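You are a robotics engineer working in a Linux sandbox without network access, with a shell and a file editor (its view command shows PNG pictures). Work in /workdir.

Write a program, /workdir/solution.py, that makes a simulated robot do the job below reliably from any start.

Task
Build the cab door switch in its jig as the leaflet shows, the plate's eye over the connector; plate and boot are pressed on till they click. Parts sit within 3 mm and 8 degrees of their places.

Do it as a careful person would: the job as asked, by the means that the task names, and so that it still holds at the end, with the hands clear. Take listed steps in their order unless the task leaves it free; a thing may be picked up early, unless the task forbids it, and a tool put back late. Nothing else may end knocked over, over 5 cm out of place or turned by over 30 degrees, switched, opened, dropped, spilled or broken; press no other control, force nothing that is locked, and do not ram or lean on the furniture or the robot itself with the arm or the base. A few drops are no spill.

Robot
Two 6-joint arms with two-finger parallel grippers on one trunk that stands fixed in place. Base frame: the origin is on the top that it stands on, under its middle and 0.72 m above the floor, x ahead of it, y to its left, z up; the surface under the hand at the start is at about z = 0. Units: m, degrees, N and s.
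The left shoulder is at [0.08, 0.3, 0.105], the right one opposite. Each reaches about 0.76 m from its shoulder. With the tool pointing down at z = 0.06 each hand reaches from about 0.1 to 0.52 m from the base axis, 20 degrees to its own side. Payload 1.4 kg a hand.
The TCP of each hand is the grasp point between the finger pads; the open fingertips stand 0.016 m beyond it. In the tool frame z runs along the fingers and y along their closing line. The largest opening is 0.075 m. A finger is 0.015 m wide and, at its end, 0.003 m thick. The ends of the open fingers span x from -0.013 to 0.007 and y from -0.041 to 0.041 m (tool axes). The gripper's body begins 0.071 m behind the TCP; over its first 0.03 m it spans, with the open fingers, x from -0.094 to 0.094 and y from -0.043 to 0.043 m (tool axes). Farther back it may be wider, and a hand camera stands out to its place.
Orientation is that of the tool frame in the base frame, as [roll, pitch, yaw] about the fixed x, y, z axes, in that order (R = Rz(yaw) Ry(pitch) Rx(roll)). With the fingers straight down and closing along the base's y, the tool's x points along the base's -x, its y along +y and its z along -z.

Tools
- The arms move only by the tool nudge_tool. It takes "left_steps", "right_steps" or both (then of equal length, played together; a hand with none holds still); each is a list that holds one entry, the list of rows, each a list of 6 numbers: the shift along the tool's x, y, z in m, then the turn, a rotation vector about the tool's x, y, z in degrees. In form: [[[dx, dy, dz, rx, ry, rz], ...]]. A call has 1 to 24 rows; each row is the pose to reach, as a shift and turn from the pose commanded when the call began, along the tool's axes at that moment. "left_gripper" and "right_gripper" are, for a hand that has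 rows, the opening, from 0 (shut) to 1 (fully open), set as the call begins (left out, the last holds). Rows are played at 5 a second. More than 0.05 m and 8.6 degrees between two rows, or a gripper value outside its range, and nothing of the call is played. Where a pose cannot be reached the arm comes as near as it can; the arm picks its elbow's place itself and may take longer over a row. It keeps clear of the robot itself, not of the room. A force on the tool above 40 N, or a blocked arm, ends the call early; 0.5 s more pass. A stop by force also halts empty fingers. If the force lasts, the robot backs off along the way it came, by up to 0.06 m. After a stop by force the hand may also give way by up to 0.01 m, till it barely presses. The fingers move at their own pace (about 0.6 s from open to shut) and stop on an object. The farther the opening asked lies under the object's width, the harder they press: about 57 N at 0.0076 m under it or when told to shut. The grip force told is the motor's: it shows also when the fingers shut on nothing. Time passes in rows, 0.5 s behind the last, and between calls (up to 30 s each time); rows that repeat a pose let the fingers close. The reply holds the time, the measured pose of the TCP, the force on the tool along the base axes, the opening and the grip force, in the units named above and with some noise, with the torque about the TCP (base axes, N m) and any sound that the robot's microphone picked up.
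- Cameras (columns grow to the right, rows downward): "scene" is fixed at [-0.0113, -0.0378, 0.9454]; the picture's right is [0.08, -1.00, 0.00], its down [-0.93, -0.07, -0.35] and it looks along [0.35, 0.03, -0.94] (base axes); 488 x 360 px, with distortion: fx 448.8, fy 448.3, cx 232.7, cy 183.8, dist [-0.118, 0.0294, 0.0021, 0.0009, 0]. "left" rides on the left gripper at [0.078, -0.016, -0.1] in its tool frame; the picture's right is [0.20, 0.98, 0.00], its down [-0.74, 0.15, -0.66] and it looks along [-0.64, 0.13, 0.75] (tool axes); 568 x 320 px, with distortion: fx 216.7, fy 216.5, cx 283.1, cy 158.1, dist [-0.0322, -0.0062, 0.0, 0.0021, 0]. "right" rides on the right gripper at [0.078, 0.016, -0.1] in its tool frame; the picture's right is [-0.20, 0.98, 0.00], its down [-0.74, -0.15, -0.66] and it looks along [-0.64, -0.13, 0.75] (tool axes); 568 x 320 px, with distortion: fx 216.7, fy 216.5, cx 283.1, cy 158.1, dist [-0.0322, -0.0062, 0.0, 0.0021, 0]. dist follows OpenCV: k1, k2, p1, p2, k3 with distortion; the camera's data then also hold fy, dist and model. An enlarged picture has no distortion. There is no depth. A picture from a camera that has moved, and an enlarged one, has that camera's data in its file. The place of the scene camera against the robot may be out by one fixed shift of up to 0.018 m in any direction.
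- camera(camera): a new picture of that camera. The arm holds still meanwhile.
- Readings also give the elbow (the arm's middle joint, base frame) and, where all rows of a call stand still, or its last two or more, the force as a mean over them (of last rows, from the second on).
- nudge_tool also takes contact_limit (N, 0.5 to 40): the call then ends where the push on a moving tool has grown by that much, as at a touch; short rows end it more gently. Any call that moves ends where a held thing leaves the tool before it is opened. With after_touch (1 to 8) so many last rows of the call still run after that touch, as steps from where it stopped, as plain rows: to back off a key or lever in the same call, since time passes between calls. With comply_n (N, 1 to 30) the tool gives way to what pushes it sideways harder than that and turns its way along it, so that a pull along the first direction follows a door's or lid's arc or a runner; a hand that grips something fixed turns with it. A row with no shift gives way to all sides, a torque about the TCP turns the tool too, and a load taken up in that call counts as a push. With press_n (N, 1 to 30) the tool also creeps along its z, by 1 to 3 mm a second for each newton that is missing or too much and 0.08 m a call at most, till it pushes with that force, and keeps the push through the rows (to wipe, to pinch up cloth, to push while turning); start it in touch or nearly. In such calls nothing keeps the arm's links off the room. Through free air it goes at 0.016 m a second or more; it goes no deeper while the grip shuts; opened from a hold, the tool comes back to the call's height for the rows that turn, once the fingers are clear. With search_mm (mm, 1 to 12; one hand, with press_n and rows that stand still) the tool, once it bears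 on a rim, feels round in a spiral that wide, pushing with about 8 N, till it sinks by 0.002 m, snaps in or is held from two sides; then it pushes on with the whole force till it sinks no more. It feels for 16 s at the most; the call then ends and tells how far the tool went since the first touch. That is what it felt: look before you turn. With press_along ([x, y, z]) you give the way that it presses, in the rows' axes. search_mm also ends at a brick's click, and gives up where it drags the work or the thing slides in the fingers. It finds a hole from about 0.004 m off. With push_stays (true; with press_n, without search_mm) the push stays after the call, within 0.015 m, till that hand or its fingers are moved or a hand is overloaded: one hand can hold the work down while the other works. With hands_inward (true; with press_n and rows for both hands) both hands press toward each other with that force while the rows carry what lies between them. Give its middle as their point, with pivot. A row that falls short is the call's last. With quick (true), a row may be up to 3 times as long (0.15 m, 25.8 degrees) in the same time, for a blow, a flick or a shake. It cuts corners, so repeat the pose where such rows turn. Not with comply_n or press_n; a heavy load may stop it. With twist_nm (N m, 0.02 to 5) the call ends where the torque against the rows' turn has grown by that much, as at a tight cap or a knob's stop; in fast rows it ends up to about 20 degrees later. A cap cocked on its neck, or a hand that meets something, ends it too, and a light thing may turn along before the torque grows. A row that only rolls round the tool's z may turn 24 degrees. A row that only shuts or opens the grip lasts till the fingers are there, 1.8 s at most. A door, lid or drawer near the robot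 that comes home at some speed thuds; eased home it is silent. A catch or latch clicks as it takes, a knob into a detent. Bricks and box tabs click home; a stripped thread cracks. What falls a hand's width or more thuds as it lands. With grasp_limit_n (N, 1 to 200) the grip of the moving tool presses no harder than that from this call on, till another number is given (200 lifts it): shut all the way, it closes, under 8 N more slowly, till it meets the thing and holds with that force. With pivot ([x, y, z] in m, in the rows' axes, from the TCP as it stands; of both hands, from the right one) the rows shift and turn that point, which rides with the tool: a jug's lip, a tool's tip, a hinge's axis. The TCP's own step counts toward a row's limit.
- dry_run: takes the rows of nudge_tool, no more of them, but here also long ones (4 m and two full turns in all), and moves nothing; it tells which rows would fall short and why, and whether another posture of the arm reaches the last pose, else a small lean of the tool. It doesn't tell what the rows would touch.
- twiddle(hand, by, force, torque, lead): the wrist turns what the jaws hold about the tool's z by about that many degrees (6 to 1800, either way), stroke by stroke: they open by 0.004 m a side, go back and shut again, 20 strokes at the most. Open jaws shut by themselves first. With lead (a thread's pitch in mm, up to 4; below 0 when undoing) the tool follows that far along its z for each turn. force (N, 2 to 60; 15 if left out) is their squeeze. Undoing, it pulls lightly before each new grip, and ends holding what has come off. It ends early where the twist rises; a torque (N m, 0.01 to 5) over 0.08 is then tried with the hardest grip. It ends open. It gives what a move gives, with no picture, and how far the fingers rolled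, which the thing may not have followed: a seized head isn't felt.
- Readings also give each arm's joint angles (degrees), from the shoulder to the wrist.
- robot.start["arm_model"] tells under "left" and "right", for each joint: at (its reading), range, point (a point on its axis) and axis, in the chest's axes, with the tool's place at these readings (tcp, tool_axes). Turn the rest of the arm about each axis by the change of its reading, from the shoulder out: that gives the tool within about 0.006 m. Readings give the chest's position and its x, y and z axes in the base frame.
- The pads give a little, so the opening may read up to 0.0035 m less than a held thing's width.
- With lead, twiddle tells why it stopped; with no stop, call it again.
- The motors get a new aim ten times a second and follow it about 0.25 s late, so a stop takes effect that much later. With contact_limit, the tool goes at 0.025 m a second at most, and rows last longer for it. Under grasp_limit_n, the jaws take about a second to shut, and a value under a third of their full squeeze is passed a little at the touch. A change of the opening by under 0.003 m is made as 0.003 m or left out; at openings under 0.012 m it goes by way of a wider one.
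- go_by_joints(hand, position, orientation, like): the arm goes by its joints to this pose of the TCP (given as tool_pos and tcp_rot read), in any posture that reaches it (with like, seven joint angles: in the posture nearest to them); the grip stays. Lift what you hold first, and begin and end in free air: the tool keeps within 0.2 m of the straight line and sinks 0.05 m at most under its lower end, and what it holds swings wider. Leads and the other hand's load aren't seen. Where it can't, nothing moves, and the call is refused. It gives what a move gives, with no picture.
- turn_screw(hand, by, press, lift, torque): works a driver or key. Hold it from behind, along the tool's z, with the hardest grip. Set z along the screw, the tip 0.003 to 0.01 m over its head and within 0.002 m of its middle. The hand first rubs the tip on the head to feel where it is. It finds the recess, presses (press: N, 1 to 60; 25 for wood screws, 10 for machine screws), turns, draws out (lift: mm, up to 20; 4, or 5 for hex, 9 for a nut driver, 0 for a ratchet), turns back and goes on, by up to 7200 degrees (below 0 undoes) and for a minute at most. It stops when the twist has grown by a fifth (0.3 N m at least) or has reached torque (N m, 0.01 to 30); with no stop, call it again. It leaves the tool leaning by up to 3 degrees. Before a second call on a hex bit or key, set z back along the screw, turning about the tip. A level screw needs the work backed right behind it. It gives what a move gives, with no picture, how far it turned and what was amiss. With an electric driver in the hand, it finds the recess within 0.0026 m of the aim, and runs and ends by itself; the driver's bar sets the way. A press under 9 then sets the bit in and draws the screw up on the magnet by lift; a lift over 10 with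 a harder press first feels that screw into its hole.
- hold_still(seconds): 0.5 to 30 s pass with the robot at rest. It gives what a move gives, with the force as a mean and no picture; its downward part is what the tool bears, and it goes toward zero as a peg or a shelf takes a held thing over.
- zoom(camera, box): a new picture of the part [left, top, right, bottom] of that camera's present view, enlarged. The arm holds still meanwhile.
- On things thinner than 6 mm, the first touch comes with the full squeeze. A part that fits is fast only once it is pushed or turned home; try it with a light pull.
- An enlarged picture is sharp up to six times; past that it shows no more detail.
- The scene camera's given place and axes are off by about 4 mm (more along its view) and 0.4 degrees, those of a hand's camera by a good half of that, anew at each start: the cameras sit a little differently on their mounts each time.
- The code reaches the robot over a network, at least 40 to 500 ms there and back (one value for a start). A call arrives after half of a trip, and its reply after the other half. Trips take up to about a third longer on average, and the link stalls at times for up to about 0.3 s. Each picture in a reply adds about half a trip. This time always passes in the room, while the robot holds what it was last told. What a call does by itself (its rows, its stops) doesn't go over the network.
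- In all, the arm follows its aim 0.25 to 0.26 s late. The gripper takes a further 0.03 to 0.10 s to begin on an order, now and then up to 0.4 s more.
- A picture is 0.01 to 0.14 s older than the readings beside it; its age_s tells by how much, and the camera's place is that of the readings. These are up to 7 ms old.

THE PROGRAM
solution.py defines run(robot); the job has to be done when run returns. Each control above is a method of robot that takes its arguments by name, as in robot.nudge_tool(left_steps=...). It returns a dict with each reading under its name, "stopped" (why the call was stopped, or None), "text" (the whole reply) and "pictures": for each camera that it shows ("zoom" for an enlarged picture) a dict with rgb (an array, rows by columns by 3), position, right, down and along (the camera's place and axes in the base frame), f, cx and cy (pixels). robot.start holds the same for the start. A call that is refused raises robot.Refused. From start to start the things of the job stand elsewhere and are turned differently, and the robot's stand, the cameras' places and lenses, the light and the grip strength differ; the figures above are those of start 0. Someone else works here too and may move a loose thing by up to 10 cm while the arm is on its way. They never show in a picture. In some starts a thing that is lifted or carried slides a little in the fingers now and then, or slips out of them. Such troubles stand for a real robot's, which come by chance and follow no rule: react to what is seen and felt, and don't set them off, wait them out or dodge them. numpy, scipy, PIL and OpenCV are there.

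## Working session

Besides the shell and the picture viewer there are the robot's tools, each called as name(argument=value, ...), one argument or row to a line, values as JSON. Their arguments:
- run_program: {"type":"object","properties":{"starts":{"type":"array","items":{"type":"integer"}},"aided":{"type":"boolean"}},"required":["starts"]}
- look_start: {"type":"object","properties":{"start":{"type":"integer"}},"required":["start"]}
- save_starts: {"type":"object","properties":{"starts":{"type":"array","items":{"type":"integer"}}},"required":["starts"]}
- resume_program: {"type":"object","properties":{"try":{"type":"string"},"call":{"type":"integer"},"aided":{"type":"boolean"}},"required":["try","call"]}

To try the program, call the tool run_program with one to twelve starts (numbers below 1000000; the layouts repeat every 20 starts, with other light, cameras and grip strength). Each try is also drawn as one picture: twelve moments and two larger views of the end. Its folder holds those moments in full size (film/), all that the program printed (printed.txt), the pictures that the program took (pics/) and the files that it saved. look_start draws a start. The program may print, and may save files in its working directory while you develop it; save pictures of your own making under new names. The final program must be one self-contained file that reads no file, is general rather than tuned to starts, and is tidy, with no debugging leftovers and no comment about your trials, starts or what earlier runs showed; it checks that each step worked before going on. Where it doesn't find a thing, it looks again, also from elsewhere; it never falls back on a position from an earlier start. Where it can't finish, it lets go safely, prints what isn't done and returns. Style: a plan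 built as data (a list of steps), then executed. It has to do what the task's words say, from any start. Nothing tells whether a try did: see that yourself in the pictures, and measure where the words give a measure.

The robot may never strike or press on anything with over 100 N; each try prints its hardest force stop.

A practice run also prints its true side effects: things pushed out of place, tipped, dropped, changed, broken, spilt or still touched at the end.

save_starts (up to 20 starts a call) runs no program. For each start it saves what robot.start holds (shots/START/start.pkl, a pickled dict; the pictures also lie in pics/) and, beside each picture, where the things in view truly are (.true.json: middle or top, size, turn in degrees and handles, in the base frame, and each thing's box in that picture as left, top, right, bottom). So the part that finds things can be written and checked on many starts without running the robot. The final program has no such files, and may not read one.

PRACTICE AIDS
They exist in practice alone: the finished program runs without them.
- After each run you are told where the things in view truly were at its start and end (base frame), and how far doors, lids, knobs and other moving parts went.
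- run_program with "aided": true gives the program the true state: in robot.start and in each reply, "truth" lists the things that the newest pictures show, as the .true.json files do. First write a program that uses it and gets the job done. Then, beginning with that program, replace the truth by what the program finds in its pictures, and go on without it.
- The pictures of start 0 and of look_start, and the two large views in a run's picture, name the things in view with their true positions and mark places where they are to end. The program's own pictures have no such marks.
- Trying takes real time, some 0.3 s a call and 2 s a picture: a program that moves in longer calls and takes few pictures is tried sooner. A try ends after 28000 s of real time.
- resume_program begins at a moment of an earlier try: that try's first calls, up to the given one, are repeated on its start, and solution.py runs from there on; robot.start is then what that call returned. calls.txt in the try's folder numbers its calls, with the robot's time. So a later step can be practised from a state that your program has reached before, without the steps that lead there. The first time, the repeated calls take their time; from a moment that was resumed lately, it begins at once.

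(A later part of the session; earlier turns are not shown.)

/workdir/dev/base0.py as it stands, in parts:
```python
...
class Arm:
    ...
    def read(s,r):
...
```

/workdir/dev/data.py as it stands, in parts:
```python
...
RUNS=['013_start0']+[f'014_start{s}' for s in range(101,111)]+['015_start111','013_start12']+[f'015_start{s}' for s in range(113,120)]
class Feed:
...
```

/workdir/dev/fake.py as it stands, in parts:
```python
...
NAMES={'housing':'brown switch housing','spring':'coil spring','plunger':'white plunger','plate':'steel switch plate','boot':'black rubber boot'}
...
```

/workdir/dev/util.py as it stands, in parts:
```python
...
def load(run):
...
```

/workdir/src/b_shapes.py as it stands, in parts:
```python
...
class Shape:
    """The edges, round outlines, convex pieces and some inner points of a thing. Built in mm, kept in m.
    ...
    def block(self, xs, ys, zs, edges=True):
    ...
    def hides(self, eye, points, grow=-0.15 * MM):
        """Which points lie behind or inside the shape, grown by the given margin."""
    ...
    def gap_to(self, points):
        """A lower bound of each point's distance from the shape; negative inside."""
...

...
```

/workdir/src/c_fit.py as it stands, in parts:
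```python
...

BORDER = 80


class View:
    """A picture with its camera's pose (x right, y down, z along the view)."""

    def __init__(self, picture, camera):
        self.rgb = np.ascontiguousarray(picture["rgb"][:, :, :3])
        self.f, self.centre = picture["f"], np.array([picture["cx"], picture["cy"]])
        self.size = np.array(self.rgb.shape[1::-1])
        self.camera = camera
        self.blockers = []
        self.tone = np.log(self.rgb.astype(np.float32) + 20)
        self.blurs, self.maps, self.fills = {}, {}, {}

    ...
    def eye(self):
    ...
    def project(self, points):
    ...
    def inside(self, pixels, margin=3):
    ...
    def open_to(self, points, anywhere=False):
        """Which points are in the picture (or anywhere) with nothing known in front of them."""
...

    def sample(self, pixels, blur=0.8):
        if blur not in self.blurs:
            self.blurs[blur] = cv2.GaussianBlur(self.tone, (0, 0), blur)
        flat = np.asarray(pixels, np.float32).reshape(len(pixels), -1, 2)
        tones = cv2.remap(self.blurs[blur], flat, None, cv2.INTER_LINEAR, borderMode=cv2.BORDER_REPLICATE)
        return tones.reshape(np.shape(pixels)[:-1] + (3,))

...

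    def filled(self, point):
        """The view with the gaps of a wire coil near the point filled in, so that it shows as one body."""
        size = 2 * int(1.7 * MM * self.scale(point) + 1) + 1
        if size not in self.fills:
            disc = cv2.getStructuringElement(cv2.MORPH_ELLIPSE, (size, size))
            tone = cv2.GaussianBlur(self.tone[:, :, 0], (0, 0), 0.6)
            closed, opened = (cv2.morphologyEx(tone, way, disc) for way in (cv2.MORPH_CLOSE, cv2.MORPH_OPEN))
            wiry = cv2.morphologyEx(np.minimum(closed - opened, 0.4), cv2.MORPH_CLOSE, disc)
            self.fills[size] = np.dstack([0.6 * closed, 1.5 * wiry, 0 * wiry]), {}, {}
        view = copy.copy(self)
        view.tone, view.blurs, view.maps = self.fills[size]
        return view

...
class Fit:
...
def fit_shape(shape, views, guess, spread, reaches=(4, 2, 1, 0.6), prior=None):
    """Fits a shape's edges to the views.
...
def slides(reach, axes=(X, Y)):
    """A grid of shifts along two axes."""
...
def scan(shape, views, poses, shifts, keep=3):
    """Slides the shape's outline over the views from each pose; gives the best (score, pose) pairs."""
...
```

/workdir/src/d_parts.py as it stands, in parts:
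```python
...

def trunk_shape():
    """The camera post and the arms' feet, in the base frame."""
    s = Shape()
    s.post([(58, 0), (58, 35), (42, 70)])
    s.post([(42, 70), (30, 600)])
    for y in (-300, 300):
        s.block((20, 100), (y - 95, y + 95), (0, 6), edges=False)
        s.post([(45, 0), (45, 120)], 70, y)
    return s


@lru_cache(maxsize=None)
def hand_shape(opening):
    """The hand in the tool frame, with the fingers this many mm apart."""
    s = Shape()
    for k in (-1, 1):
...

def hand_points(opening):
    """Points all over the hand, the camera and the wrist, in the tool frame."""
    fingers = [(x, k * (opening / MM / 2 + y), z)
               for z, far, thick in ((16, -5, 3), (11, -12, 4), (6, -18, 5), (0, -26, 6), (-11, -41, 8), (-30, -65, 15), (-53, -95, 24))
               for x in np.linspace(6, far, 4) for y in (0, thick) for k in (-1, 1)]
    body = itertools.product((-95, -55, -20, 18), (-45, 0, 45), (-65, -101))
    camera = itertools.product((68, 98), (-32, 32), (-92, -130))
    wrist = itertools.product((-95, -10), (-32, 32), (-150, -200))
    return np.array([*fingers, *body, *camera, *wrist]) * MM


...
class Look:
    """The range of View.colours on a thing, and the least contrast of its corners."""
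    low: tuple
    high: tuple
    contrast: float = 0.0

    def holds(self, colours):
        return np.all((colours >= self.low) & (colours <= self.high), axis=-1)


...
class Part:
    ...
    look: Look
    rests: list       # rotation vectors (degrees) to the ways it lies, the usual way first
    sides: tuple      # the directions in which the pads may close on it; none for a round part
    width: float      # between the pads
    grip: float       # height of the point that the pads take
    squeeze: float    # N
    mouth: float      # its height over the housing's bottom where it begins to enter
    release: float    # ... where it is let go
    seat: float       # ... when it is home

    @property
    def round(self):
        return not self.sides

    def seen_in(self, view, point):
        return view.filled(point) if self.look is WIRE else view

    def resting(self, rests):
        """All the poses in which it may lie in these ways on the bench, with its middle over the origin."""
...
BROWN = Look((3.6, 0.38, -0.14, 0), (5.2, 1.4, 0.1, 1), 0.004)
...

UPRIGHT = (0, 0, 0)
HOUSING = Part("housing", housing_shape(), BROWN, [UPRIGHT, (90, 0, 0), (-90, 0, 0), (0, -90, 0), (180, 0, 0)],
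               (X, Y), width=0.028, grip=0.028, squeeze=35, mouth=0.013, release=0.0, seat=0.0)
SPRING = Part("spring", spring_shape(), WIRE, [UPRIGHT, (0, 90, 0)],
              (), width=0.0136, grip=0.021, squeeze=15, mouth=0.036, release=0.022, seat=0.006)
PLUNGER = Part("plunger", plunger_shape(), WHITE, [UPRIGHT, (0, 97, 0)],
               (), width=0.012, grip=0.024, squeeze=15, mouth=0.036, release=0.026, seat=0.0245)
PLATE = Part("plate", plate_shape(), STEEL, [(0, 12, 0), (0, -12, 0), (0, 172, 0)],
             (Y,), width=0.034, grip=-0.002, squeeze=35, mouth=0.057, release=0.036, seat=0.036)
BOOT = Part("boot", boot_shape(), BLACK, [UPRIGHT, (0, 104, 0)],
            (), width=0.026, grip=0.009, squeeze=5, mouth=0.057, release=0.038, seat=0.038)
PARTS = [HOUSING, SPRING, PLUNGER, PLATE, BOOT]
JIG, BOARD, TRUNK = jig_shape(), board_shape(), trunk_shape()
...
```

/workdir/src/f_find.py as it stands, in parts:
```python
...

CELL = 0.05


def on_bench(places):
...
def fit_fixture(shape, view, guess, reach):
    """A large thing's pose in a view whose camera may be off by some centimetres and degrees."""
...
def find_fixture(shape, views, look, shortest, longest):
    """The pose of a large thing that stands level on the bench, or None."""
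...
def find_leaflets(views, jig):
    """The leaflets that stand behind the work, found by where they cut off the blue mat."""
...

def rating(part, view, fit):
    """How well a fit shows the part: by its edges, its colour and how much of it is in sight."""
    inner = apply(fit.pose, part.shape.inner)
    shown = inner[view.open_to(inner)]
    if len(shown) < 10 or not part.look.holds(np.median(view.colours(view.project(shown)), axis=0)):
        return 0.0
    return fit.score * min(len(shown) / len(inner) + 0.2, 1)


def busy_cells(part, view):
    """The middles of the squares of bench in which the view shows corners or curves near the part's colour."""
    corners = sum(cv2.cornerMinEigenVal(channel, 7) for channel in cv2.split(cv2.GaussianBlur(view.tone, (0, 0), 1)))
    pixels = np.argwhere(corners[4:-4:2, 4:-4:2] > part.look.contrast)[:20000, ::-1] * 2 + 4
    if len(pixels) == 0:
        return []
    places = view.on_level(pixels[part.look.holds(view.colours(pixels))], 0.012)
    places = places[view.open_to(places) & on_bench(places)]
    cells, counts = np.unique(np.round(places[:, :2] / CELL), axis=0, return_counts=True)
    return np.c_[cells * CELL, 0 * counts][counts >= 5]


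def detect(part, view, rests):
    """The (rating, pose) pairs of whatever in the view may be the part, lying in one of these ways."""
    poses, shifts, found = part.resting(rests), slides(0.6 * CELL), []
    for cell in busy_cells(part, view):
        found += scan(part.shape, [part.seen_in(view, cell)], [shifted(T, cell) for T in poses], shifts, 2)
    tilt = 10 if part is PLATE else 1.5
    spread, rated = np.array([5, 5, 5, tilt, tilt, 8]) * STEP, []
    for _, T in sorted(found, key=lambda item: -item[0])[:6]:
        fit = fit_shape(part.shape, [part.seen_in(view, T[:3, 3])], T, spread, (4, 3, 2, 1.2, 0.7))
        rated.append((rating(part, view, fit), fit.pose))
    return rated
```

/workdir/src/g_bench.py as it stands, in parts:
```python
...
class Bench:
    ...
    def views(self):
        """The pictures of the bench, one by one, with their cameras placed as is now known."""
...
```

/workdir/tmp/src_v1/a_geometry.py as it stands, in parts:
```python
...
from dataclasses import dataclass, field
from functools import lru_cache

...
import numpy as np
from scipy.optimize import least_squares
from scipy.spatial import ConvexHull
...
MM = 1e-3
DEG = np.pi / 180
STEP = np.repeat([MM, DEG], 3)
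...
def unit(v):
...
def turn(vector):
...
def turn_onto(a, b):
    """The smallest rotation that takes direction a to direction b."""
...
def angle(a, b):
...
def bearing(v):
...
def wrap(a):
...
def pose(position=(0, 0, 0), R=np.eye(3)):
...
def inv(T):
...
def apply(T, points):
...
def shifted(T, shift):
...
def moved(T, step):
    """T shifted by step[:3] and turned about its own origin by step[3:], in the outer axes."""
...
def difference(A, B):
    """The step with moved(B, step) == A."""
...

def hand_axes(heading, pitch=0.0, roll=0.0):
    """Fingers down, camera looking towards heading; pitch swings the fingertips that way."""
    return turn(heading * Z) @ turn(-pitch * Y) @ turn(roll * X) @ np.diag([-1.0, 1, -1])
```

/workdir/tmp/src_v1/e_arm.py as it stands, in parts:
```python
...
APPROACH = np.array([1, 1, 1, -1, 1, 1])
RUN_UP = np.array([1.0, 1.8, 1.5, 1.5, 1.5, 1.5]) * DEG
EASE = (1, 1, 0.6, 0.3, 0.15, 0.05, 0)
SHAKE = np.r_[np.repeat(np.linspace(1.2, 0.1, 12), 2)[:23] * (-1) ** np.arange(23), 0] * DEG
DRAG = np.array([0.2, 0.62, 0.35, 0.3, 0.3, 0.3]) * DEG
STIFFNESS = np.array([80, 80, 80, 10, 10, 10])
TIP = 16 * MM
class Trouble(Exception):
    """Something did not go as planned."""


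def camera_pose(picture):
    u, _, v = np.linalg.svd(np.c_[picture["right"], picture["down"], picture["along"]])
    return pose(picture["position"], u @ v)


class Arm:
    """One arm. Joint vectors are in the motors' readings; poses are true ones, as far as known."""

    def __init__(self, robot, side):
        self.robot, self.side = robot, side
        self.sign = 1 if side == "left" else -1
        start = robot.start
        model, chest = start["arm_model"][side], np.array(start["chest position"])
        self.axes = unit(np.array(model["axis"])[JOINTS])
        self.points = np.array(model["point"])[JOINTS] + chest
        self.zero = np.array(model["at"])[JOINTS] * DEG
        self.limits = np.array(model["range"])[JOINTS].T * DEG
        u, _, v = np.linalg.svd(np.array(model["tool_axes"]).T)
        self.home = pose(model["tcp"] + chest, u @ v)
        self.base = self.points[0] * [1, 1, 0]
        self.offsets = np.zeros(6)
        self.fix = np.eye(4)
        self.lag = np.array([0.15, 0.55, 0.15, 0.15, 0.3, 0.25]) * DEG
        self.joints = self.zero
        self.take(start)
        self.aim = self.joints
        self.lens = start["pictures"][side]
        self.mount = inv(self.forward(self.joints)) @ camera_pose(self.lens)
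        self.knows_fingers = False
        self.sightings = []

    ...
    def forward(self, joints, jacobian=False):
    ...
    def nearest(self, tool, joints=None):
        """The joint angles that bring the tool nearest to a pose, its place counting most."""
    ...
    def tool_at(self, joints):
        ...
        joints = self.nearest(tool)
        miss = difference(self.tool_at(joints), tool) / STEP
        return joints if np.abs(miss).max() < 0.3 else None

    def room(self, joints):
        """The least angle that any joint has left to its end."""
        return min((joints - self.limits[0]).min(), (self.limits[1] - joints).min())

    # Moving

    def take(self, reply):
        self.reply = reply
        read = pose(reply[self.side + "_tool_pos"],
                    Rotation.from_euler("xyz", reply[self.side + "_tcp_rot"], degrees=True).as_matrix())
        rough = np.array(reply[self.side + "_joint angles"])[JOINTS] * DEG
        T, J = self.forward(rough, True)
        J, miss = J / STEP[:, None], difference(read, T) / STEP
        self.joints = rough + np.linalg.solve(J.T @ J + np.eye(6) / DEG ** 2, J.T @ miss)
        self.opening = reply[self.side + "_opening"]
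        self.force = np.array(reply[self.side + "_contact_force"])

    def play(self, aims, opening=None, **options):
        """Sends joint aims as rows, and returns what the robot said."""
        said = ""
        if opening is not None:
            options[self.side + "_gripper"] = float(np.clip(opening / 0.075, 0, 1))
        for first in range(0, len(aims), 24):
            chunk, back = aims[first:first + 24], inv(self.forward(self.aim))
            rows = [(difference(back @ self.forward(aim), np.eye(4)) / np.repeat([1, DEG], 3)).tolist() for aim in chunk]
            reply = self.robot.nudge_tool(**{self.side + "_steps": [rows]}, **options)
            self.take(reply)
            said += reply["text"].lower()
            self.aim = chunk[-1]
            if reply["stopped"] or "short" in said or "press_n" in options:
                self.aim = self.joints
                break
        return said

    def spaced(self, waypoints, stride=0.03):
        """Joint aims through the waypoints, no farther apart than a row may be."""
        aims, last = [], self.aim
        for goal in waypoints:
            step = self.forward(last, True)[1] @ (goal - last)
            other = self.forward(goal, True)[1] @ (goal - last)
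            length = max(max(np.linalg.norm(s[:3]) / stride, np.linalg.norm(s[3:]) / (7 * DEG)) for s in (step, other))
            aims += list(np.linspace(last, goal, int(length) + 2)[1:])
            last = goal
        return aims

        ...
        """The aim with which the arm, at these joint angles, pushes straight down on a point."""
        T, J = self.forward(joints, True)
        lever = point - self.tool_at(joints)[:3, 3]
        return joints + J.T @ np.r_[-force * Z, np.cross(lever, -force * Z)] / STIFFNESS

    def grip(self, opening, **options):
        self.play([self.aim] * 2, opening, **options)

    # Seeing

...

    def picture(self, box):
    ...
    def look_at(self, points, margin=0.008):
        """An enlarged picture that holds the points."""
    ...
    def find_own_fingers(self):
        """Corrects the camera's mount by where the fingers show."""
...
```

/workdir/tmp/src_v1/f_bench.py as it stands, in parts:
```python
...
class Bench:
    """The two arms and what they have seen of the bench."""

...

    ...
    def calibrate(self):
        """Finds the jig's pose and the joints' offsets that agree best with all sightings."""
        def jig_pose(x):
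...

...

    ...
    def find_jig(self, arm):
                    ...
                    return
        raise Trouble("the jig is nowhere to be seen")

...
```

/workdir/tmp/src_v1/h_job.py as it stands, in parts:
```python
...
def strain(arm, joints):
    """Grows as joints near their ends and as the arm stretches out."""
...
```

```bash
cd /workdir && python3 - <<'E'
p='src/c_fit.py'; s=open(p).read()
i=s.index('    def sample(self'); j=s.index('    def filled(self')
s=s[:i]+'''    def blurred(self, blur):
        if blur not in self.blurs:
            self.blurs[blur] = cv2.GaussianBlur(self.tone, (0, 0), blur)
        return self.blurs[blur]

    def sample(self, pixels, blur):
        return pick_pixels(self.blurred(blur), pixels)

    @cached_property
    def qualities(self):
        r, g, b = cv2.split(self.blurred(0.6))
        detail = cv2.GaussianBlur(np.abs(r - cv2.GaussianBlur(self.tone[:, :, 0], (0, 0), 1.4)), (0, 0), 1.5)
        return np.dstack([g, r - b, g - (r + b) / 2, detail])

    def colours(self, pixels):
        """Brightness, redness, greenness and the strength of fine detail at the pixels."""
        return pick_pixels(self.qualities, pixels)

'''+s[j:]
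s=s.replace('''BORDER = 80

''','''BORDER = 80


def pick_pixels(image, pixels):
    if np.size(pixels) == 0:
        return np.zeros((0, image.shape[2]))
    flat = np.asarray(pixels, np.float32).reshape(len(pixels), -1, 2)
    values = cv2.remap(image, flat, None, cv2.INTER_LINEAR, borderMode=cv2.BORDER_REPLICATE)
    return values.reshape(np.shape(pixels)[:-1] + image.shape[2:])

''')
s=s.replace("        self.rgb = np.ascontiguousarray(picture[\"rgb\"][:, :, :3])\n","        self.picture = picture\n        self.rgb = np.ascontiguousarray(picture[\"rgb\"][:, :, :3])\n")
open(p,'w').write(s)
p='src/a_geometry.py'; s=open(p).read()
s=s.replace("from functools import lru_cache","from functools import cached_property, lru_cache")
s=s.replace('''def hand_axes(''','''def with_spin(T, like):
    """T turned about its own z axis so that it faces as nearly as may be as the other pose does."""
    return pose(T[:3, 3], turn_onto(like[:3, 2], T[:3, 2]) @ like[:3, :3])


def hand_axes(''')
open(p,'w').write(s)

p='src/d_parts.py'; s=open(p).read()
i=s.index('BROWN = '); j=s.index('UPRIGHT = ')
s=s[:i]+'''BROWN = Look((3.5, 0.38, -0.14, 0), (5.3, 1.4, 0.1, 1), 0.65, 0.004)
WIRE = Look((3.6, -0.9, -0.1, 0.016), (6, 0.4, 0.14, 1), 0.9, 0.003)
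WHITE = Look((4.6, -0.2, -0.05, 0), (6, 0.38, 0.12, 0.045), 0.75, 0.0005)
STEEL = Look((4.2, -0.3, -0.06, 0), (6, 0.48, 0.14, 1), 0.55, 0.02)
BLACK = Look((0, -0.25, -0.08, 0), (4.5, 0.28, 0.08, 1), 0.7, 0.005)
SLATE = Look((3.3, -0.3, -0.07, 0), (4.8, 0.33, 0.07, 1))
GREEN = Look((0, -0.5, 0.13, 0), (6, 0.25, 1, 1))

'''+s[j:]
s=s.replace('''    """The range of View.colours on a thing, and the least contrast of its corners."""
    low: tuple
    high: tuple
''','''    """The range of View.colours on a thing, how much of it shows them, and the least contrast of its corners."""
    low: tuple
    high: tuple
    share: float = 1.0
''')
s=s.replace('''    seat: float       # ... when it is home
''','''    spare: float      # how much higher than that it may be let go
    seat: float       # its height when it is home
''')
s=s.replace("release=0.0, seat","release=0.0, spare=0.0, seat").replace("release=0.022, seat","release=0.022, spare=0.008, seat").replace("release=0.026, seat","release=0.026, spare=0.002, seat").replace("release=0.036, seat","release=0.037, spare=0.0, seat").replace("release=0.038, seat","release=0.041, spare=0.003, seat")
s=s.replace('''def trunk_shape():
    """The camera post and the arms' feet, in the base frame."""
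    s = Shape()
''','''def trunk_shape():
    """The camera post, the arms' feet and the bounds of the work to either side, in the base frame."""
    s = Shape()
    s.block((-300, 900), (-900, -435), (0, 900), edges=False)
    s.block((-300, 900), (480, 900), (0, 900), edges=False)
''')
s=s.replace('''def hand_points(opening):
    """Points all over the hand, the camera and the wrist, in the tool frame."""
    fingers = [(x, k * (opening / MM / 2 + y), z)''','''@lru_cache(maxsize=None)
def hand_points(opening):
    """Points all over the hand, the camera and the wrist, in the tool frame."""
    fingers = [(x, k * (opening / 2 + y), z)''')
open(p,'w').write(s)

p='src/f_find.py'; s=open(p).read()
i=s.index('def rating('); j=s.index('def busy_cells')
s=s[:i]+'''def rating(part, view, fit):
    """How well a fit shows the part: by its edges, its colour and how much of it is in sight."""
    inner = apply(fit.pose, part.shape.inner)
    colours = view.colours(view.project(inner[view.open_to(inner)]))
    if len(colours) < 10:
        return 0.0
    value = fit.score * min(len(colours) / len(inner) + 0.25, 1) * min(part.look.holds(colours).mean() / part.look.share, 1) ** 2
    if part.look is BROWN:
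        around = apply(fit.pose, part.shape.middle) * [1, 1, 0] + slides(0.045)[::7]
        around = around[view.open_to(around)]
        brown = around[view.colours(view.project(around))[:, 1] > 0.8 * np.median(colours[:, 1])]
        back = inv(fit.pose)
        value *= (1 + part.shape.hides(apply(back, view.eye), apply(back, brown), 1.5 * MM).sum()) / (1 + len(brown))
    return value


def refit(part, view, guess, reach, turns=(0,)):
    """The rating and the fit of the part near a guessed pose."""
    seen, middle = part.seen_in(view, guess[:3, 3]), pose(apply(guess, part.shape.middle))
    poses = [middle @ pose(R=turn(a * DEG * Z)) @ inv(middle) @ guess for a in turns]
    tilt = 10 if part is PLATE else 4
    fits = [fit_shape(part.shape, [seen], T, np.array([5, 5, 5, tilt, tilt, 8]) * STEP, (3, 2, 1.2, 0.7, 0.5))
            for _, T in scan(part.shape, [seen], poses, slides(reach), 2)]
    return max([(rating(part, view, fit), fit) for fit in fits] + [(0.0, Fit(guess))], key=lambda item: item[0])


'''+s[j:]
i=s.index('def detect(')
s=s[:i]+'''def detect(part, view, rests, cells):
    """The (rating, pose) pairs of whatever in these squares may be the part, lying in one of these ways."""
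    shifts, found = slides(0.6 * CELL), []
    for rest in rests:
        poses, hits = part.resting([rest]), []
        for cell in cells:
            hits += scan(part.shape, [part.seen_in(view, cell)], [shifted(T, cell) for T in poses], shifts, 4)
        for _, T in distinct(part, hits, 4):
            value, fit = refit(part, view, T, 0.002)
            found.append((value, fit.pose))
    return found


def alike(part, A, B, distance=0.012, degrees=25):
    """Whether two poses show the part lying the same way at the same place."""
    ways = angle(A[:3, 2], B[:3, 2]) if part.round else np.linalg.norm(difference(A, B)[3:])
    ways = min(ways, np.pi - ways) if part is SPRING else ways
    return ways < degrees * DEG and np.linalg.norm((apply(A, part.shape.middle) - apply(B, part.shape.middle))[:2]) < distance


def distinct(part, rated, count):
    """The best of the (rating, pose) pairs that differ from one another."""
    kept = []
    for value, T in sorted(rated, key=lambda item: -item[0]):
        if len(kept) < count and not any(alike(part, T, other) for _, other in kept):
            kept.append((value, T))
    return kept


def cross_check(part, views, rated):
    """Rates the likeliest poses anew by all the views that show their places."""
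    poses = [T for value, T in distinct(part, rated, 7) if value > 0.3]
    totals, weights = np.zeros(len(poses)), np.full(len(poses), 0.15)
    for view in views:
        for k, T in enumerate(poses):
            share = view.open_to(apply(T, part.shape.inner)).mean()
            if share > 0.7:
                totals[k] += share * refit(part, view, T, 0.012, (-4, 0, 4))[0]
                weights[k] += share
    return list(zip(totals / weights, poses))


@dataclass
class Belief:
    """A pose and its covariance, sharpened look by look while the hand moves about."""
    pose: np.ndarray
    covariance: np.ndarray
    camera: np.ndarray

    def add(self, fit, view):
        shift, swing = np.linalg.norm(difference(view.camera, self.camera).reshape(2, 3), axis=1)
        drift = np.repeat([0.5 * MM + 0.01 * shift + 3 * MM * swing, 0.2 * DEG + 0.02 * swing], 3)
        before = self.covariance + np.diag(drift ** 2)
        ray = np.r_[unit(fit.pose[:3, 3] - view.eye), 0, 0, 0]
        noise = np.linalg.inv(fit.information + np.eye(6)) + np.diag((0.3 * STEP) ** 2) + np.outer(ray, ray) * (3 * MM) ** 2
        gain = before @ np.linalg.inv(before + noise)
        self.pose = moved(self.pose, gain @ difference(fit.pose, self.pose))
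        self.covariance, self.camera = before - gain @ before, view.camera
'''
open(p,'w').write(s)
E
cat > tmp/d2.py <<'E'
exec(open('/workdir/dev/data.py').read())
import time,multiprocessing as mp
def one(name):
    b,sw,looks,D=pickle.load(open(f'/workdir/tmp/cal_{name}.pkl','rb')); b.walls[0]=(TRUNK,np.eye(4)); out=[]; ts=[]
    for part in PARTS:
        t0=time.time(); t=D[NAMES[part.name]]; b.pictures=sw
        rests=part.rests[:2] if part is PLATE or part is SPRING else part.rests[:1]
        rated=[e for v in b.views() for e in detect(part,v,rests,busy_cells(part,v))]
        b.pictures=sw+looks
        for r,T in cross_check(part,b.views(),rated):
            mid=apply(T,part.shape.middle)
            out.append(dict(run=name,part=part.name,r=r,T=T,err=mid-t['centre'],mid=mid,yaw=wrap(bearing(T[:3,0])-t['yaw']*DEG)/DEG))
        ts.append(round(time.time()-t0,1))
    print(name,ts,flush=True)
    return out
cv2.setNumThreads(1)
with mp.Pool(2) as p: R=sum(p.map(one,RUNS,1),[])
pickle.dump(R,open('tmp/det.pkl','wb'))
E
sed -i "s/<0.03/<0.04/" tmp/d3.py
export OMP_NUM_THREADS=1 OPENBLAS_NUM_THREADS=1; time timeout 560 python3 tmp/d2.py | tail -3; python3 tmp/d3.py
```

```text
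015_start117 [0.7, 4.2, 1.2, 13.4, 1.2]
015_start118 [1.0, 4.5, 1.6, 14.4, 1.3]
015_start119 [1.2, 4.4, 1.5, 14.7, 0.9]
housing
 true  [0.76 0.69 0.66 0.71 0.63 0.75 0.7  0.66 0.65 0.75 0.59 0.73 0.69 0.71 0.67 0.69 0.54 0.57 0.76 0.66]
 false [0 0 0 0 0 0 0 0 0 0 0 0 0 0 0 0 0 0 0 0]
 err   [10.  9.  3. 15.  7. 17.  6. 19. 19. 17.  7.  8.  4.  7. 10. 12.  7. 31.  6. 13.]
 yaw   [  0.   2.  -0.  -6.  -0.   1.   1.  -2. 180.   4.  -0.  -1.  -0.  -0.   1.  -1.  -0. -90.  -1.   2.]
spring
 true  [0.66 0.73 0.85 0.81 0.73 0.85 0.62 0.75 0.87 0.52 0.76 0.78 0.84 0.81 0.73 0.78 0.85 0.86 0.73 0.8 ]
 false [0.22 0.41 0.49 0.47 0.46 0.47 0.47 0.29 0.57 0.35 0.43 0.44 0.25 0.31 0.25 0.43 0.42 0.54 0.49 0.52]
 err   [13. 10.  3. 23.  9. 16.  9. 20.  5. 14.  1.  5.  5.  5. 11. 13.  6. 26. 10. 25.]
 tilt  [ 1.  1.  1.  1.  1.  0. 89.  1.  0.  0.  0.  1.  1.  0.  2.  2.  1.  1.  1.  1.]
plunger
 true  [0.85 0.79 0.8  0.77 0.8  0.84 0.91 0.79 0.65 0.81 0.83 0.83 0.77 0.88 0.74 0.81 0.77 0.8  0.76 0.83]
 false [0.32 0.32 0.38 0.34 0.34 0.34 0.32 0.4  0.35 0.31 0.32 0.19 0.33 0.36 0.41 0.37 0.33 0.29 0.05 0.3 ]
 err   [10.  4.  1. 35.  8. 17.  3. 20.  5. 20.  9.  9.  4.  8. 10. 11.  8. 19.  7. 19.]
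 tilt  [1. 2. 1. 1. 1. 1. 2. 1. 0. 1. 2. 1. 1. 2. 2. 2. 1. 1. 1. 2.]
plate
 true  [0.76 0.69 0.63 0.77 0.74 0.77 0.76 0.75 0.61 0.78 0.73 0.82 0.77 0.78 0.69 0.75 0.57 0.77 0.83 0.71]
 false [0.31 0.38 0.38 0.47 0.32 0.33 0.35 0.43 0.34 0.33 0.35 0.38 0.32 0.32 0.33 0.36 0.31 0.42 0.47 0.33]
 err   [10.  7.  2. 26.  6. 16.  7. 24.  4.  6.  8.  7.  3.  7. 10. 10.  7. 20.  8. 11.]
 yaw   [ 0.  2. -0. -5. -0.  1.  1. -2.  1.  4.  1. -1. -1. -1. -1. -0. -0. -1. -1.  1.]
boot
 true  [0.74 0.73 0.72 0.82 0.84 0.77 0.73 0.84 0.74 0.82 0.73 0.76 0.8  0.75 0.87 0.87 0.81 0.82 0.82 0.79]
 false [0.   0.   0.   0.21 0.   0.   0.32 0.18 0.24 0.3  0.   0.27 0.27 0.28 0.   0.   0.21 0.   0.28 0.  ]
 err   [ 6.  8.  1. 30.  7. 14.  4. 22.  4. 16.  5.  6.  3.  8. 10. 13. 12. 19.  6. 20.]
 tilt  [3. 1. 2. 4. 3. 1. 2. 2. 3. 1. 1. 3. 3. 5. 2. 3. 1. 2. 2. 3.]
real	3m51.406s
user	7m16.314s
sys	0m6.103s
```

```bash
cd /workdir && python3 - <<'E'
import pickle,re,glob
seen=set()
for run in ['013_start0','013_start12','012_start12','009_start7','010_start0']:
    try: L=pickle.load(open(f'runs/{run}/log.pkl','rb'))
    except Exception as e: print(run,e); continue
    for i,e in enumerate(L):
        r=e['r']; 
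        if 'text' not in r: continue
        for l in r['text'].split('\n'):
            k=re.sub(r'[-\d.]+','#',l)[:60]
            if k not in seen: seen.add(k); print(run,i,l[:420],'|',r.get('stopped'))
        if 'other arm' in r['text']: print('   >>',i,r['left_tool_pos'],r['left_tcp_rot'],r['right_tool_pos'],r['right_tcp_rot'])
E
tail -5 runs/013_start0/printed.txt
```

```text
013_start0 0 clock: 0.0 | None
013_start0 0 left_tool_pos: [0.3958, 0.2955, 0.1152] | None
013_start0 0 left_tcp_rot: [-179.6, -1.3, -179.9] | None
013_start0 0 left_contact_force: [0.3, 0.1, 0.1] | None
013_start0 0 left_moment: [-0.03, 0.01, -0.03] | None
013_start0 0 left_opening: 0.0749 | None
013_start0 0 left_grasp_force: 0.1 | None
013_start0 0 left_joint angles: [0.5, 25.3, 0.0, 76.0, 80.0, 89.6, 0.5] | None
013_start0 0 left_elbow: [0.193, 0.2991, 0.3441] | None
013_start0 0 right_tool_pos: [0.3969, -0.2959, 0.1209] | None
013_start0 0 right_tcp_rot: [179.6, -1.8, -180.0] | None
013_start0 0 right_contact_force: [0.1, 0.0, 0.3] | None
013_start0 0 right_moment: [-0.02, -0.05, 0.01] | None
013_start0 0 right_opening: 0.0749 | None
013_start0 0 right_grasp_force: 0.1 | None
013_start0 0 right_joint angles: [0.4, 26.3, 0.0, 73.4, 82.1, 89.6, 0.5] | None
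013_start0 0 right_elbow: [0.1969, -0.2991, 0.3418] | None
013_start0 0 chest position: [-0.0002, 0.0, 0.105] | None
013_start0 0 chest axes: [[1.0, 0.0, 0.0], [0.0, 1.0, 0.0], [0.0, 0.0, 1.0]] | None
013_start0 1 right joints allow a turn about the tool's z of: [120.0, -130.0] | None
013_start0 2 left joints allow a turn about the tool's z of: [130.0, -120.0] | None
013_start0 5 2.26 times; it has an f, cx and cy of its own | None
013_start0 49 left_mean force: [-0.21, 0.33, 0.32] | None
013_start0 49 right_mean force: [0.46, 0.23, 0.1] | None
013_start0 234 left hand out of reach, approached as far as the arm can: row 3 (row 3: the arm would meet the other arm; short by 0.007 m and 1.0 degrees) | None
   >> 234 [0.18, -0.1146, 0.0543] [179.9, -0.5, 110.7] [0.2345, -0.3096, 0.1268] [-179.8, -0.7, -178.0]
   >> 235 [0.1801, -0.1145, 0.0543] [179.9, -0.5, 110.7] [0.2345, -0.3096, 0.1268] [-179.8, -0.7, -178.0]
   >> 237 [0.1801, -0.1145, 0.0542] [179.9, -0.5, 110.7] [0.2346, -0.3096, 0.1268] [-179.8, -0.7, -178.0]
   >> 239 [0.1802, -0.1145, 0.0542] [179.9, -0.5, 110.7] [0.2346, -0.3096, 0.1268] [-179.8, -0.7, -178.0]
   >> 242 [0.1798, -0.1139, 0.0537] [-180.0, -0.7, 110.7] [0.2348, -0.3097, 0.1269] [-179.8, -0.7, -178.0]
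013_start0 243 right hand out of reach, approached as far as the arm can: row 2 (row 2: the arm would meet the other arm; short by 0.014 m and 5.0 degrees) | None
   >> 243 [0.1798, -0.1139, 0.0537] [-180.0, -0.7, 110.7] [0.2348, -0.3097, 0.127] [-179.8, -0.7, -178.0]
013_start12 165 heard: snap | None
  press 30 [ 0.7  0.3 20.1] [ -3.3  -3.9 -21.8] None False
    jig left 0.73 399 [-1.4  0.3  0.2  0.2  0.6 -0.2]
    jig right 0.65 129 [-0.7 -0.5  0.3 -0.3  0.2  0.3]
  locate boot 0.14 162 [ 0.7 -0.1  2.3  0.2  0.6 -0. ]
calls 273 pics 103 cpu 16 True
```

```bash
cd /workdir && python3 - <<'E'
p='src/e_arm.py'; s=open(p).read()
s=s.replace('''SHAKE = np.r_[np.repeat(np.linspace(1.2, 0.1, 12), 2)[:23] * (-1) ** np.arange(23), 0] * DEG
DRAG = np.array([0.2, 0.62, 0.35, 0.3, 0.3, 0.3]) * DEG
''','''DRAG = np.array([0.15, 0.57, 0.2, 0.2, 0.3, 0.25]) * DEG
''')
s=s.replace('''        self.lag = np.array([0.15, 0.55, 0.15, 0.15, 0.3, 0.25]) * DEG
        self.joints = self.zero
        self.take(start)
        self.aim = self.joints
''','''        self.take(start)
        self.aim, self.drag = self.joints, np.zeros(6)
''')
s=s.replace('''    """One arm. Joint vectors are in the motors' readings; poses are true ones, as far as known."""''','''    """One arm. Joint vectors are in the motors' readings; poses are true ones, as far as known.

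    offsets are the errors of the readings, and fix is what a recent look at the jig has added to
    them. aim is what the motors were last told, and drag the part of it that friction takes up.
    """''')
i=s.index('    def room(self'); j=s.index('    # Moving')
s=s[:i]+'''    def strain(self, joints):
        """Grows as joints near their ends, as the arm stretches and as the elbow swings out to the side."""
        room = np.minimum(joints - self.limits[0], self.limits[1] - joints) / (np.array([10, 10, 10, 4, 10, 10]) * DEG)
        swing, lean = (turn(self.axes[k] * (joints[k] - self.zero[k])) for k in (0, 1))
        elbow = self.points[0] + swing @ (self.points[1] - self.points[0] + lean @ (self.points[2] - self.points[1]))
        return shortfall([*room, joints[2] / (50 * DEG)]) + 4 * shortfall([(0.4 + elbow[1]) / 0.04])

'''+s[j:]
i=s.index('    def play(self'); j=s.index('    def spaced(')
s=s[:i]+'''    def play(self, aims, opening=None, **options):
        """Sends joint aims as rows, and returns what the robot said."""
        said = ""
        if opening is not None:
            options[self.side + "_gripper"] = float(np.clip(opening / 0.075, 0, 1))
        for first in range(0, len(aims), 24):
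            chunk, back = aims[first:first + 24], inv(self.forward(self.aim))
            rows = [(difference(back @ self.forward(aim), np.eye(4)) / np.repeat([1, DEG], 3)).tolist() for aim in chunk]
            reply = self.robot.nudge_tool(**{self.side + "_steps": [rows]}, **options)
            self.take(reply)
            said += reply["text"].lower()
            self.aim = chunk[-1]
            if reply["stopped"] or "short by" in said:
                print('   !!',self.side,reply["stopped"],said[said.find('row'):][:120] if 'short by' in said else '')
                self.aim, self.drag = self.joints, np.zeros(6)
                break
        return said

'''+s[j:]
i=s.index('    def spaced('); j=s.index('    # Seeing')
s=s[:i]+'''    def spaced(self, waypoints):
        """Joint aims through the waypoints, within the joints' ranges and no farther apart than a row may be."""
        aims, last = [], self.aim
        for goal in waypoints:
            goal = np.clip(goal, *(self.limits + [[0.3 * DEG], [-0.3 * DEG]]))
            steps = [self.forward(joints, True)[1] @ (goal - last) for joints in (last, goal)]
            length = max(max(np.linalg.norm(s[:3]) / 0.03, np.linalg.norm(s[3:]) / (7 * DEG)) for s in steps)
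            aims += list(np.linspace(last, goal, int(length) + 2)[1:])
            last = goal
        return aims

    def line(self, goal, joints, stride=0.02):
        """Joint angles along a straight line from where the joints put the tool."""
        start = self.tool_at(joints)
        step, path = difference(goal, start), []
        count = int(max(np.linalg.norm(step[:3]) / stride, np.linalg.norm(step[3:]) / (6 * DEG))) + 1
        for k in range(count):
            joints = self.nearest(moved(start, step * (k + 1) / count), joints)
            path.append(joints)
        return path

    def land(self, joints, which=np.ones(6), by=(), **options):
        """Runs the chosen joints up to their angles from the usual side, so that friction acts as foreseen."""
        goal = np.where(which, joints + APPROACH * DRAG, self.aim - self.drag)
        self.drag = which * APPROACH * DRAG
        self.play(self.spaced([*by, *(goal - share * which * APPROACH * RUN_UP for share in EASE)]), **options)
        self.aim = self.aim - 0.4 * which * np.clip(joints - self.joints, -2 * DEG, 2 * DEG)

    def follow(self, path, **options):
        """Moves the joints along a short path from where they are, allowing for friction."""
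        rest = self.aim - self.drag - self.joints
        self.drag = DRAG * np.clip((path[-1] - self.joints) / (0.15 * DEG), -1, 1)
        return self.play(self.spaced([joints + rest + self.drag for joints in path]), **options)

    def glide(self, goal, stride=0.006, **options):
        return self.follow(self.line(goal, self.joints, stride), **options)

    def press(self, point, most, travel):
        """Pushes straight down on a point ever harder, till something snaps or gives way; tells if it snapped."""
        start, rest, said = self.tool, self.aim, ""
        force = np.r_[-Z, np.cross(point - start[:3, 3], -Z)]
        give = self.forward(self.joints, True)[1].T @ force / STIFFNESS
        for push in np.arange(0, most, 4.0):
            said = self.play(self.spaced([rest + (push + more) * give for more in (2, 4, 4)]))
            print('    press',push+4,self.force,((self.tool[:3,3]-start[:3,3])/MM).round(1),'snap' in said)
            if snapped(said) or self.reply["stopped"] or start[2, 3] - self.tool[2, 3] > travel:
                break
        self.drag = np.zeros(6)
        return snapped(said + self.play(self.spaced(np.linspace(self.aim, self.joints, 5)[1:])))

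    def grip(self, opening, force=200):
        return self.play([self.aim] * 2, opening, grasp_limit_n=force)

'''+s[j:]
s=s.replace('''def camera_pose(picture):''','''def snapped(said):
    return "snap" in said or "click" in said


def shortfall(shares):
    """Grows as any of the shares falls below one."""
    return np.square(np.maximum(1 - np.asarray(shares), 0)).sum()


def camera_pose(picture):''')
s=s.replace("self.opening = reply[self.side + \"_opening\"]","self.opening = max(reply[self.side + \"_opening\"], 0)")
open(p,'w').write(s)
E
cat > src/g_bench.py <<'E'


# ---------------------------------------------------------------- the bench: where things are

STATIONS = [(side, 0.25, y, 90) for side in (1, -1) for y in (0.28, 0.17, 0.06)]
MORE_STATIONS = [(side, x, y, heading) for side in (1, -1)
                 for x, y, heading in ((0.22, 0.1, 45), (0.22, 0.22, 130), (0.2, 0.26, 20), (0.2, 0.04, 115))]
DETOURS = sorted((np.array([-back, 0, up]) for back in (0, 0.015, 0.03, 0.06) for up in np.arange(0, 0.08, 0.01)),
                 key=lambda shift: shift[2] - 1.5 * shift[0])
NO_LOAD = np.zeros((0, 3))


def parked(arm):
    return pose([0.22, 0.335 * arm.sign, 0.135], hand_axes(0))


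def apart(tool, other):
    """The distance between two hands, as a share of what they should keep."""
    return np.linalg.norm(apply(tool, [-0.04, 0, -0.1]) - apply(other, [-0.04, 0, -0.1])) / 0.235


class Bench:
    """The two arms and what they have seen of the bench."""

    def __init__(self, robot):
        self.arms = [Arm(robot, "right"), Arm(robot, "left")]
        self.jig = None
        self.walls = [(TRUNK, np.eye(4))]
        self.boards = []
        self.loose = {}       # the loose parts' poses on the bench
        self.built = {}       # the fitted parts' poses in the jig
        self.pictures = []
        self.let_downs = []   # places where a close look did not show the part

    def other(self, arm):
        return self.arms[arm is self.arms[0]]

    # Keeping clear

    def things(self, but=None):
        standing = {**self.loose, **{part: self.jig @ T for part, T in self.built.items()}}
        jig = [] if self.jig is None else [(JIG, self.jig)]
        return jig + self.boards + [(part.shape, T) for part, T in standing.items() if part is not but]

    @staticmethod
    def gaps(tool, opening, things, load=NO_LOAD):
        """How far the hand, with the points of its load, stays from each thing."""
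        opening = round(opening / MM)
        points, back = apply(tool, np.vstack([hand_points(opening), load])), inv(tool)
        return np.array([min(shape.gap_to(apply(inv(T), points)).min(),
                             hand_shape(opening).gap_to(apply(back @ T, shape.corners)).min()) for shape, T in things])

    def crowding(self, arm, tool, opening, but=None):
        """Grows as the hand comes near the things on the bench, the walls or the other hand."""
        near = [(shape, T) for shape, T in self.things(but) if np.linalg.norm(T[:3, 3] - tool[:3, 3]) < 0.2]
        low = apply(tool, hand_points(round(opening / MM)))
        return 4 * shortfall([*self.gaps(tool, opening, near) / 0.005, *self.gaps(tool, opening, self.walls) / 0.02,
                              low[np.linalg.norm(low - tool[:3, 3], axis=1) > 0.03, 2].min() / 0.005,
                              (apart(tool, parked(self.other(arm))) - 0.8) / 0.2])

    # Moving about

    def route(self, arm, goal, opening, load=NO_LOAD):
        """Joint angles on a way to the goal that keeps the hand and its load above and off everything known."""
        first, last = arm.joints, arm.nearest(goal)
        start, end = arm.tool[:3, 3], goal[:3, 3]
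        count = int(max(np.linalg.norm(end - start) / 0.026, np.abs(last - first).max() / (6 * DEG))) + 2
        floor = 0.04 if len(load) else 0.055 if self.loose else 0.105
        obstacles, seeds, poses, detours = self.things() + self.walls, np.linspace(first, last, count), [], []
        for joints, place in zip(seeds, np.linspace(start, end, count)):
            T = pose(place, arm.tool_at(joints)[:3, :3])
            lift = max(floor - apply(T, np.vstack([hand_points(round(opening / MM)), load]))[:, 2].min(), 0) * Z
            clear = (shift for shift in DETOURS if self.gaps(shifted(T, lift + shift), opening, obstacles, load).min() > 0.014)
            poses.append(T)
            detours.append(np.abs(lift + next(clear, 0.03 * Z)))
        detours = maximum_filter1d(np.array(detours), 5, axis=0) * [-1, 1, 1]
        path = arm.line(shifted(poses[0], detours[0]), first)
        path += [arm.nearest(shifted(T, shift), joints) for T, shift, joints in zip(poses, detours, seeds)][1:]
        return path + arm.line(goal, path[-1])[:-1] + [arm.nearest(goal, last)]

    def travel(self, arm, goal, opening=None, load=NO_LOAD):
        arm.fix = np.eye(4)
        *by, joints = self.route(arm, goal, max(arm.opening, opening or 0), load)
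        arm.land(joints, by=by, opening=opening)
        if np.linalg.norm(difference(arm.tool, arm.tool_at(joints))[:3]) > 0.02:
            raise Trouble(f"the {arm.side} hand was held up on its way")

    def park(self, arm):
        arm.fix = np.eye(4)
        if np.abs(difference(arm.tool_at(arm.nearest(parked(arm))), arm.tool) / STEP).max() > 15:
            self.travel(arm, parked(arm))

    # The jig, and the arms' errors as it shows them

    def sight_jig(self, arm, joints, view):
        fit = fit_fixture(JIG, view, self.jig, 0.06)
        if fit.score > 0.6 and fit.seen > 150:
            arm.sightings.append((joints, inv(view.camera) @ fit.pose, fit.information))
            self.calibrate()

    def calibrate(self):
        """Finds the jig's pose and the joints' offsets that agree best with all sightings."""
        def jig_pose(x):
            return pose(x[:3] * MM, turn(x[3] * DEG * Z))
        noise = np.diag((np.repeat([0.7, 0.3], 3) * STEP) ** 2)
        seen = [(k, arm, joints, arm.mount @ jig, np.linalg.cholesky(np.linalg.inv(noise + np.linalg.inv(information))).T)
                for k, arm in enumerate(self.arms) for joints, jig, information in arm.sightings]

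        def misfit(x):
            offsets = x[4:].reshape(2, 6)
            errors = [weights @ difference(arm.forward(joints + offsets[k] * DEG) @ jig, jig_pose(x))
                      for k, arm, joints, jig, weights in seen]
            return np.concatenate([*errors, *offsets / [1.6, 1.4, 1.4, 2.5, 1.4, 2.8], x[2:3] / 0.3])
        start = np.r_[self.jig[:2, 3] / MM, 0, bearing(self.jig[:3, 0]) / DEG, *[arm.offsets / DEG for arm in self.arms]]
        x = least_squares(misfit, start, loss="soft_l1", f_scale=2.0, max_nfev=10).x
        self.jig = jig_pose(x)
        for arm, offsets in zip(self.arms, x[4:].reshape(2, 6) * DEG):
            arm.offsets, arm.fix = offsets, np.eye(4)

    # Looking over the bench

    def views(self, first=0):
        """The pictures of the bench, one by one, with their cameras placed as is now known."""
        for arm, joints, picture in self.pictures[first:]:
            tool = arm.forward(joints + arm.offsets)
            view = View(picture, tool @ arm.mount)
            view.blockers = [(hand_shape(75), tool, 2 * MM)] + [(shape, T, 0) for shape, T in self.walls]
            view.blockers += [(part.shape, self.jig @ T, 2 * MM) for part, T in self.built.items()]
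            yield view

    def sweep(self, side, x, y, heading):
        """Takes a hand to a station and pictures the band of bench before its fingers."""
        arm = self.arms[side > 0]
        self.park(self.other(arm))
        self.travel(arm, pose([x, y * side, 0.135], hand_axes(-side * heading * DEG)), 0.075)
        arm.knows_fingers = arm.knows_fingers or arm.find_own_fingers()
        height, width = arm.lens["rgb"].shape[:2]
        for left in (0.04, 0.46):
            view = arm.picture([left * width, 0, (left + 0.5) * width, 0.5 * height])
            self.pictures.append((arm, arm.joints, view.picture))

    def find_jig(self):
        for arm in self.arms:
            arm.glide(pose([0.24, *arm.tool[1:3, 3]], arm.tool[:3, :3]), 0.028)
        for stations in (STATIONS, MORE_STATIONS):
            for station in stations:
                self.sweep(*station)
            self.jig = find_fixture(JIG, self.views(), GREEN, 0.04, 0.1)
            if self.jig is not None:
                return
        raise Trouble("the jig is nowhere to be seen")

    def learn_arms(self):
        """Sights the jig from several sides with each hand, and then places the walls and the kit board."""
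        for (arm, joints, _), view in zip(self.pictures, self.views()):
            if view.inside(view.project(self.jig[:3, 3]), 20):
                self.sight_jig(arm, joints, view)
        self.walls[1:] = find_leaflets(self.views(), self.jig)
        for arm in self.arms:
            self.park(self.other(arm))
            for swing, height in ((50, 0.125), (-10, 0.085), (-75, 0.11)):
                R = hand_axes(bearing(self.jig[:3, 3] - arm.base) - arm.sign * swing * DEG)
                self.travel(arm, self.cleared(pose(self.jig[:3, 3] + 0.02 * R[:, 0] + height * Z, R), 0.075))
                view = arm.look_at(apply(self.jig, JIG.corners), 0.025)
                self.pictures.append((arm, arm.joints, view.picture))
                self.sight_jig(arm, arm.joints, view)
        if min(len(arm.sightings) for arm in self.arms) < 2:
            raise Trouble("the jig could not be made out well enough")
        del self.walls[1:]
        self.walls += find_leaflets(self.views(), self.jig)
        board = find_fixture(BOARD, self.views(), SLATE, 0.06, 0.16)
        self.boards = [] if board is None else [(BOARD, board)]

    def cleared(self, tool, opening):
        """The pose, drawn up or back as far as is needed to keep the hand off everything known."""
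        obstacles = self.things() + self.walls
        options = [shifted(tool, shift) for shift in DETOURS]
        return next((T for T in options if self.gaps(T, opening, obstacles).min() > 0.012), tool)

    def candidates(self, part, first=0):
        """What may be the part in the pictures, best first; odd ways of lying are tried when the usual one fails."""
        def doubted(rated):
            return [(value - 0.2 * sum(other is part and alike(part, T, place, 0.02, 180) for other, place in self.let_downs), T)
                    for value, T in rated]
        found, best = [], []
        for rests in ([part.rests] if part is SPRING else [part.rests[:1], part.rests[1:]]):
            found += [hit for view in self.views(first) for hit in detect(part, view, rests, busy_cells(part, view))]
            best = distinct(part, doubted(cross_check(part, self.views(first), found)), 2)
            if best and best[0][0] > SURE:
                break
        print('  candidates',part.name,[(round(v,2),(T[:3,3]/MM).round().tolist(),round(angle(T[:3,2],Z)/DEG)) for v,T in best])
        return best + [(0.0, None)]

    def find_parts(self):
        for part in PARTS:
            value, T = self.candidates(part)[0]
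            if value > LIKELY:
                self.loose[part] = T

    def search(self, part, near):
        """Looks over the bench afresh for a part, beginning near a place."""
        self.pictures = []
        for stations in (STATIONS, MORE_STATIONS):
            for station in sorted(stations, key=lambda s: (s[0] * near[1] < 0, abs(s[0] * (s[2] + 0.03) - near[1]))):
                self.sweep(*station)
                value, T = self.candidates(part, len(self.pictures) - 2)[0]
                if value > SURE:
                    break
            else:
                value, T = self.candidates(part)[0]
            if value > LIKELY:
                self.loose[part] = T
                return
        raise Lost(f"the {part.name} is nowhere to be seen")
E
python3 - <<'E'
p='/workdir/src/a_geometry.py'; s=open(p).read()
s=s.replace("from scipy.optimize","from scipy.ndimage import maximum_filter1d\nfrom scipy.optimize")
open(p,'w').write(s)
p='/workdir/src/f_find.py'; s=open(p).read()
s=s.replace("CELL = 0.05\n","CELL = 0.05\nLIKELY, SURE = 0.42, 0.62\n")
open(p,'w').write(s)
p='/workdir/src/e_arm.py'; s=open(p).read()
s=s.replace('''    """Something did not go as planned."""
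''','''    """Something did not go as planned."""


class Lost(Trouble):
    """A part could not be found."""
''')
open(p,'w').write(s)
E
```

```text
(no output)
```

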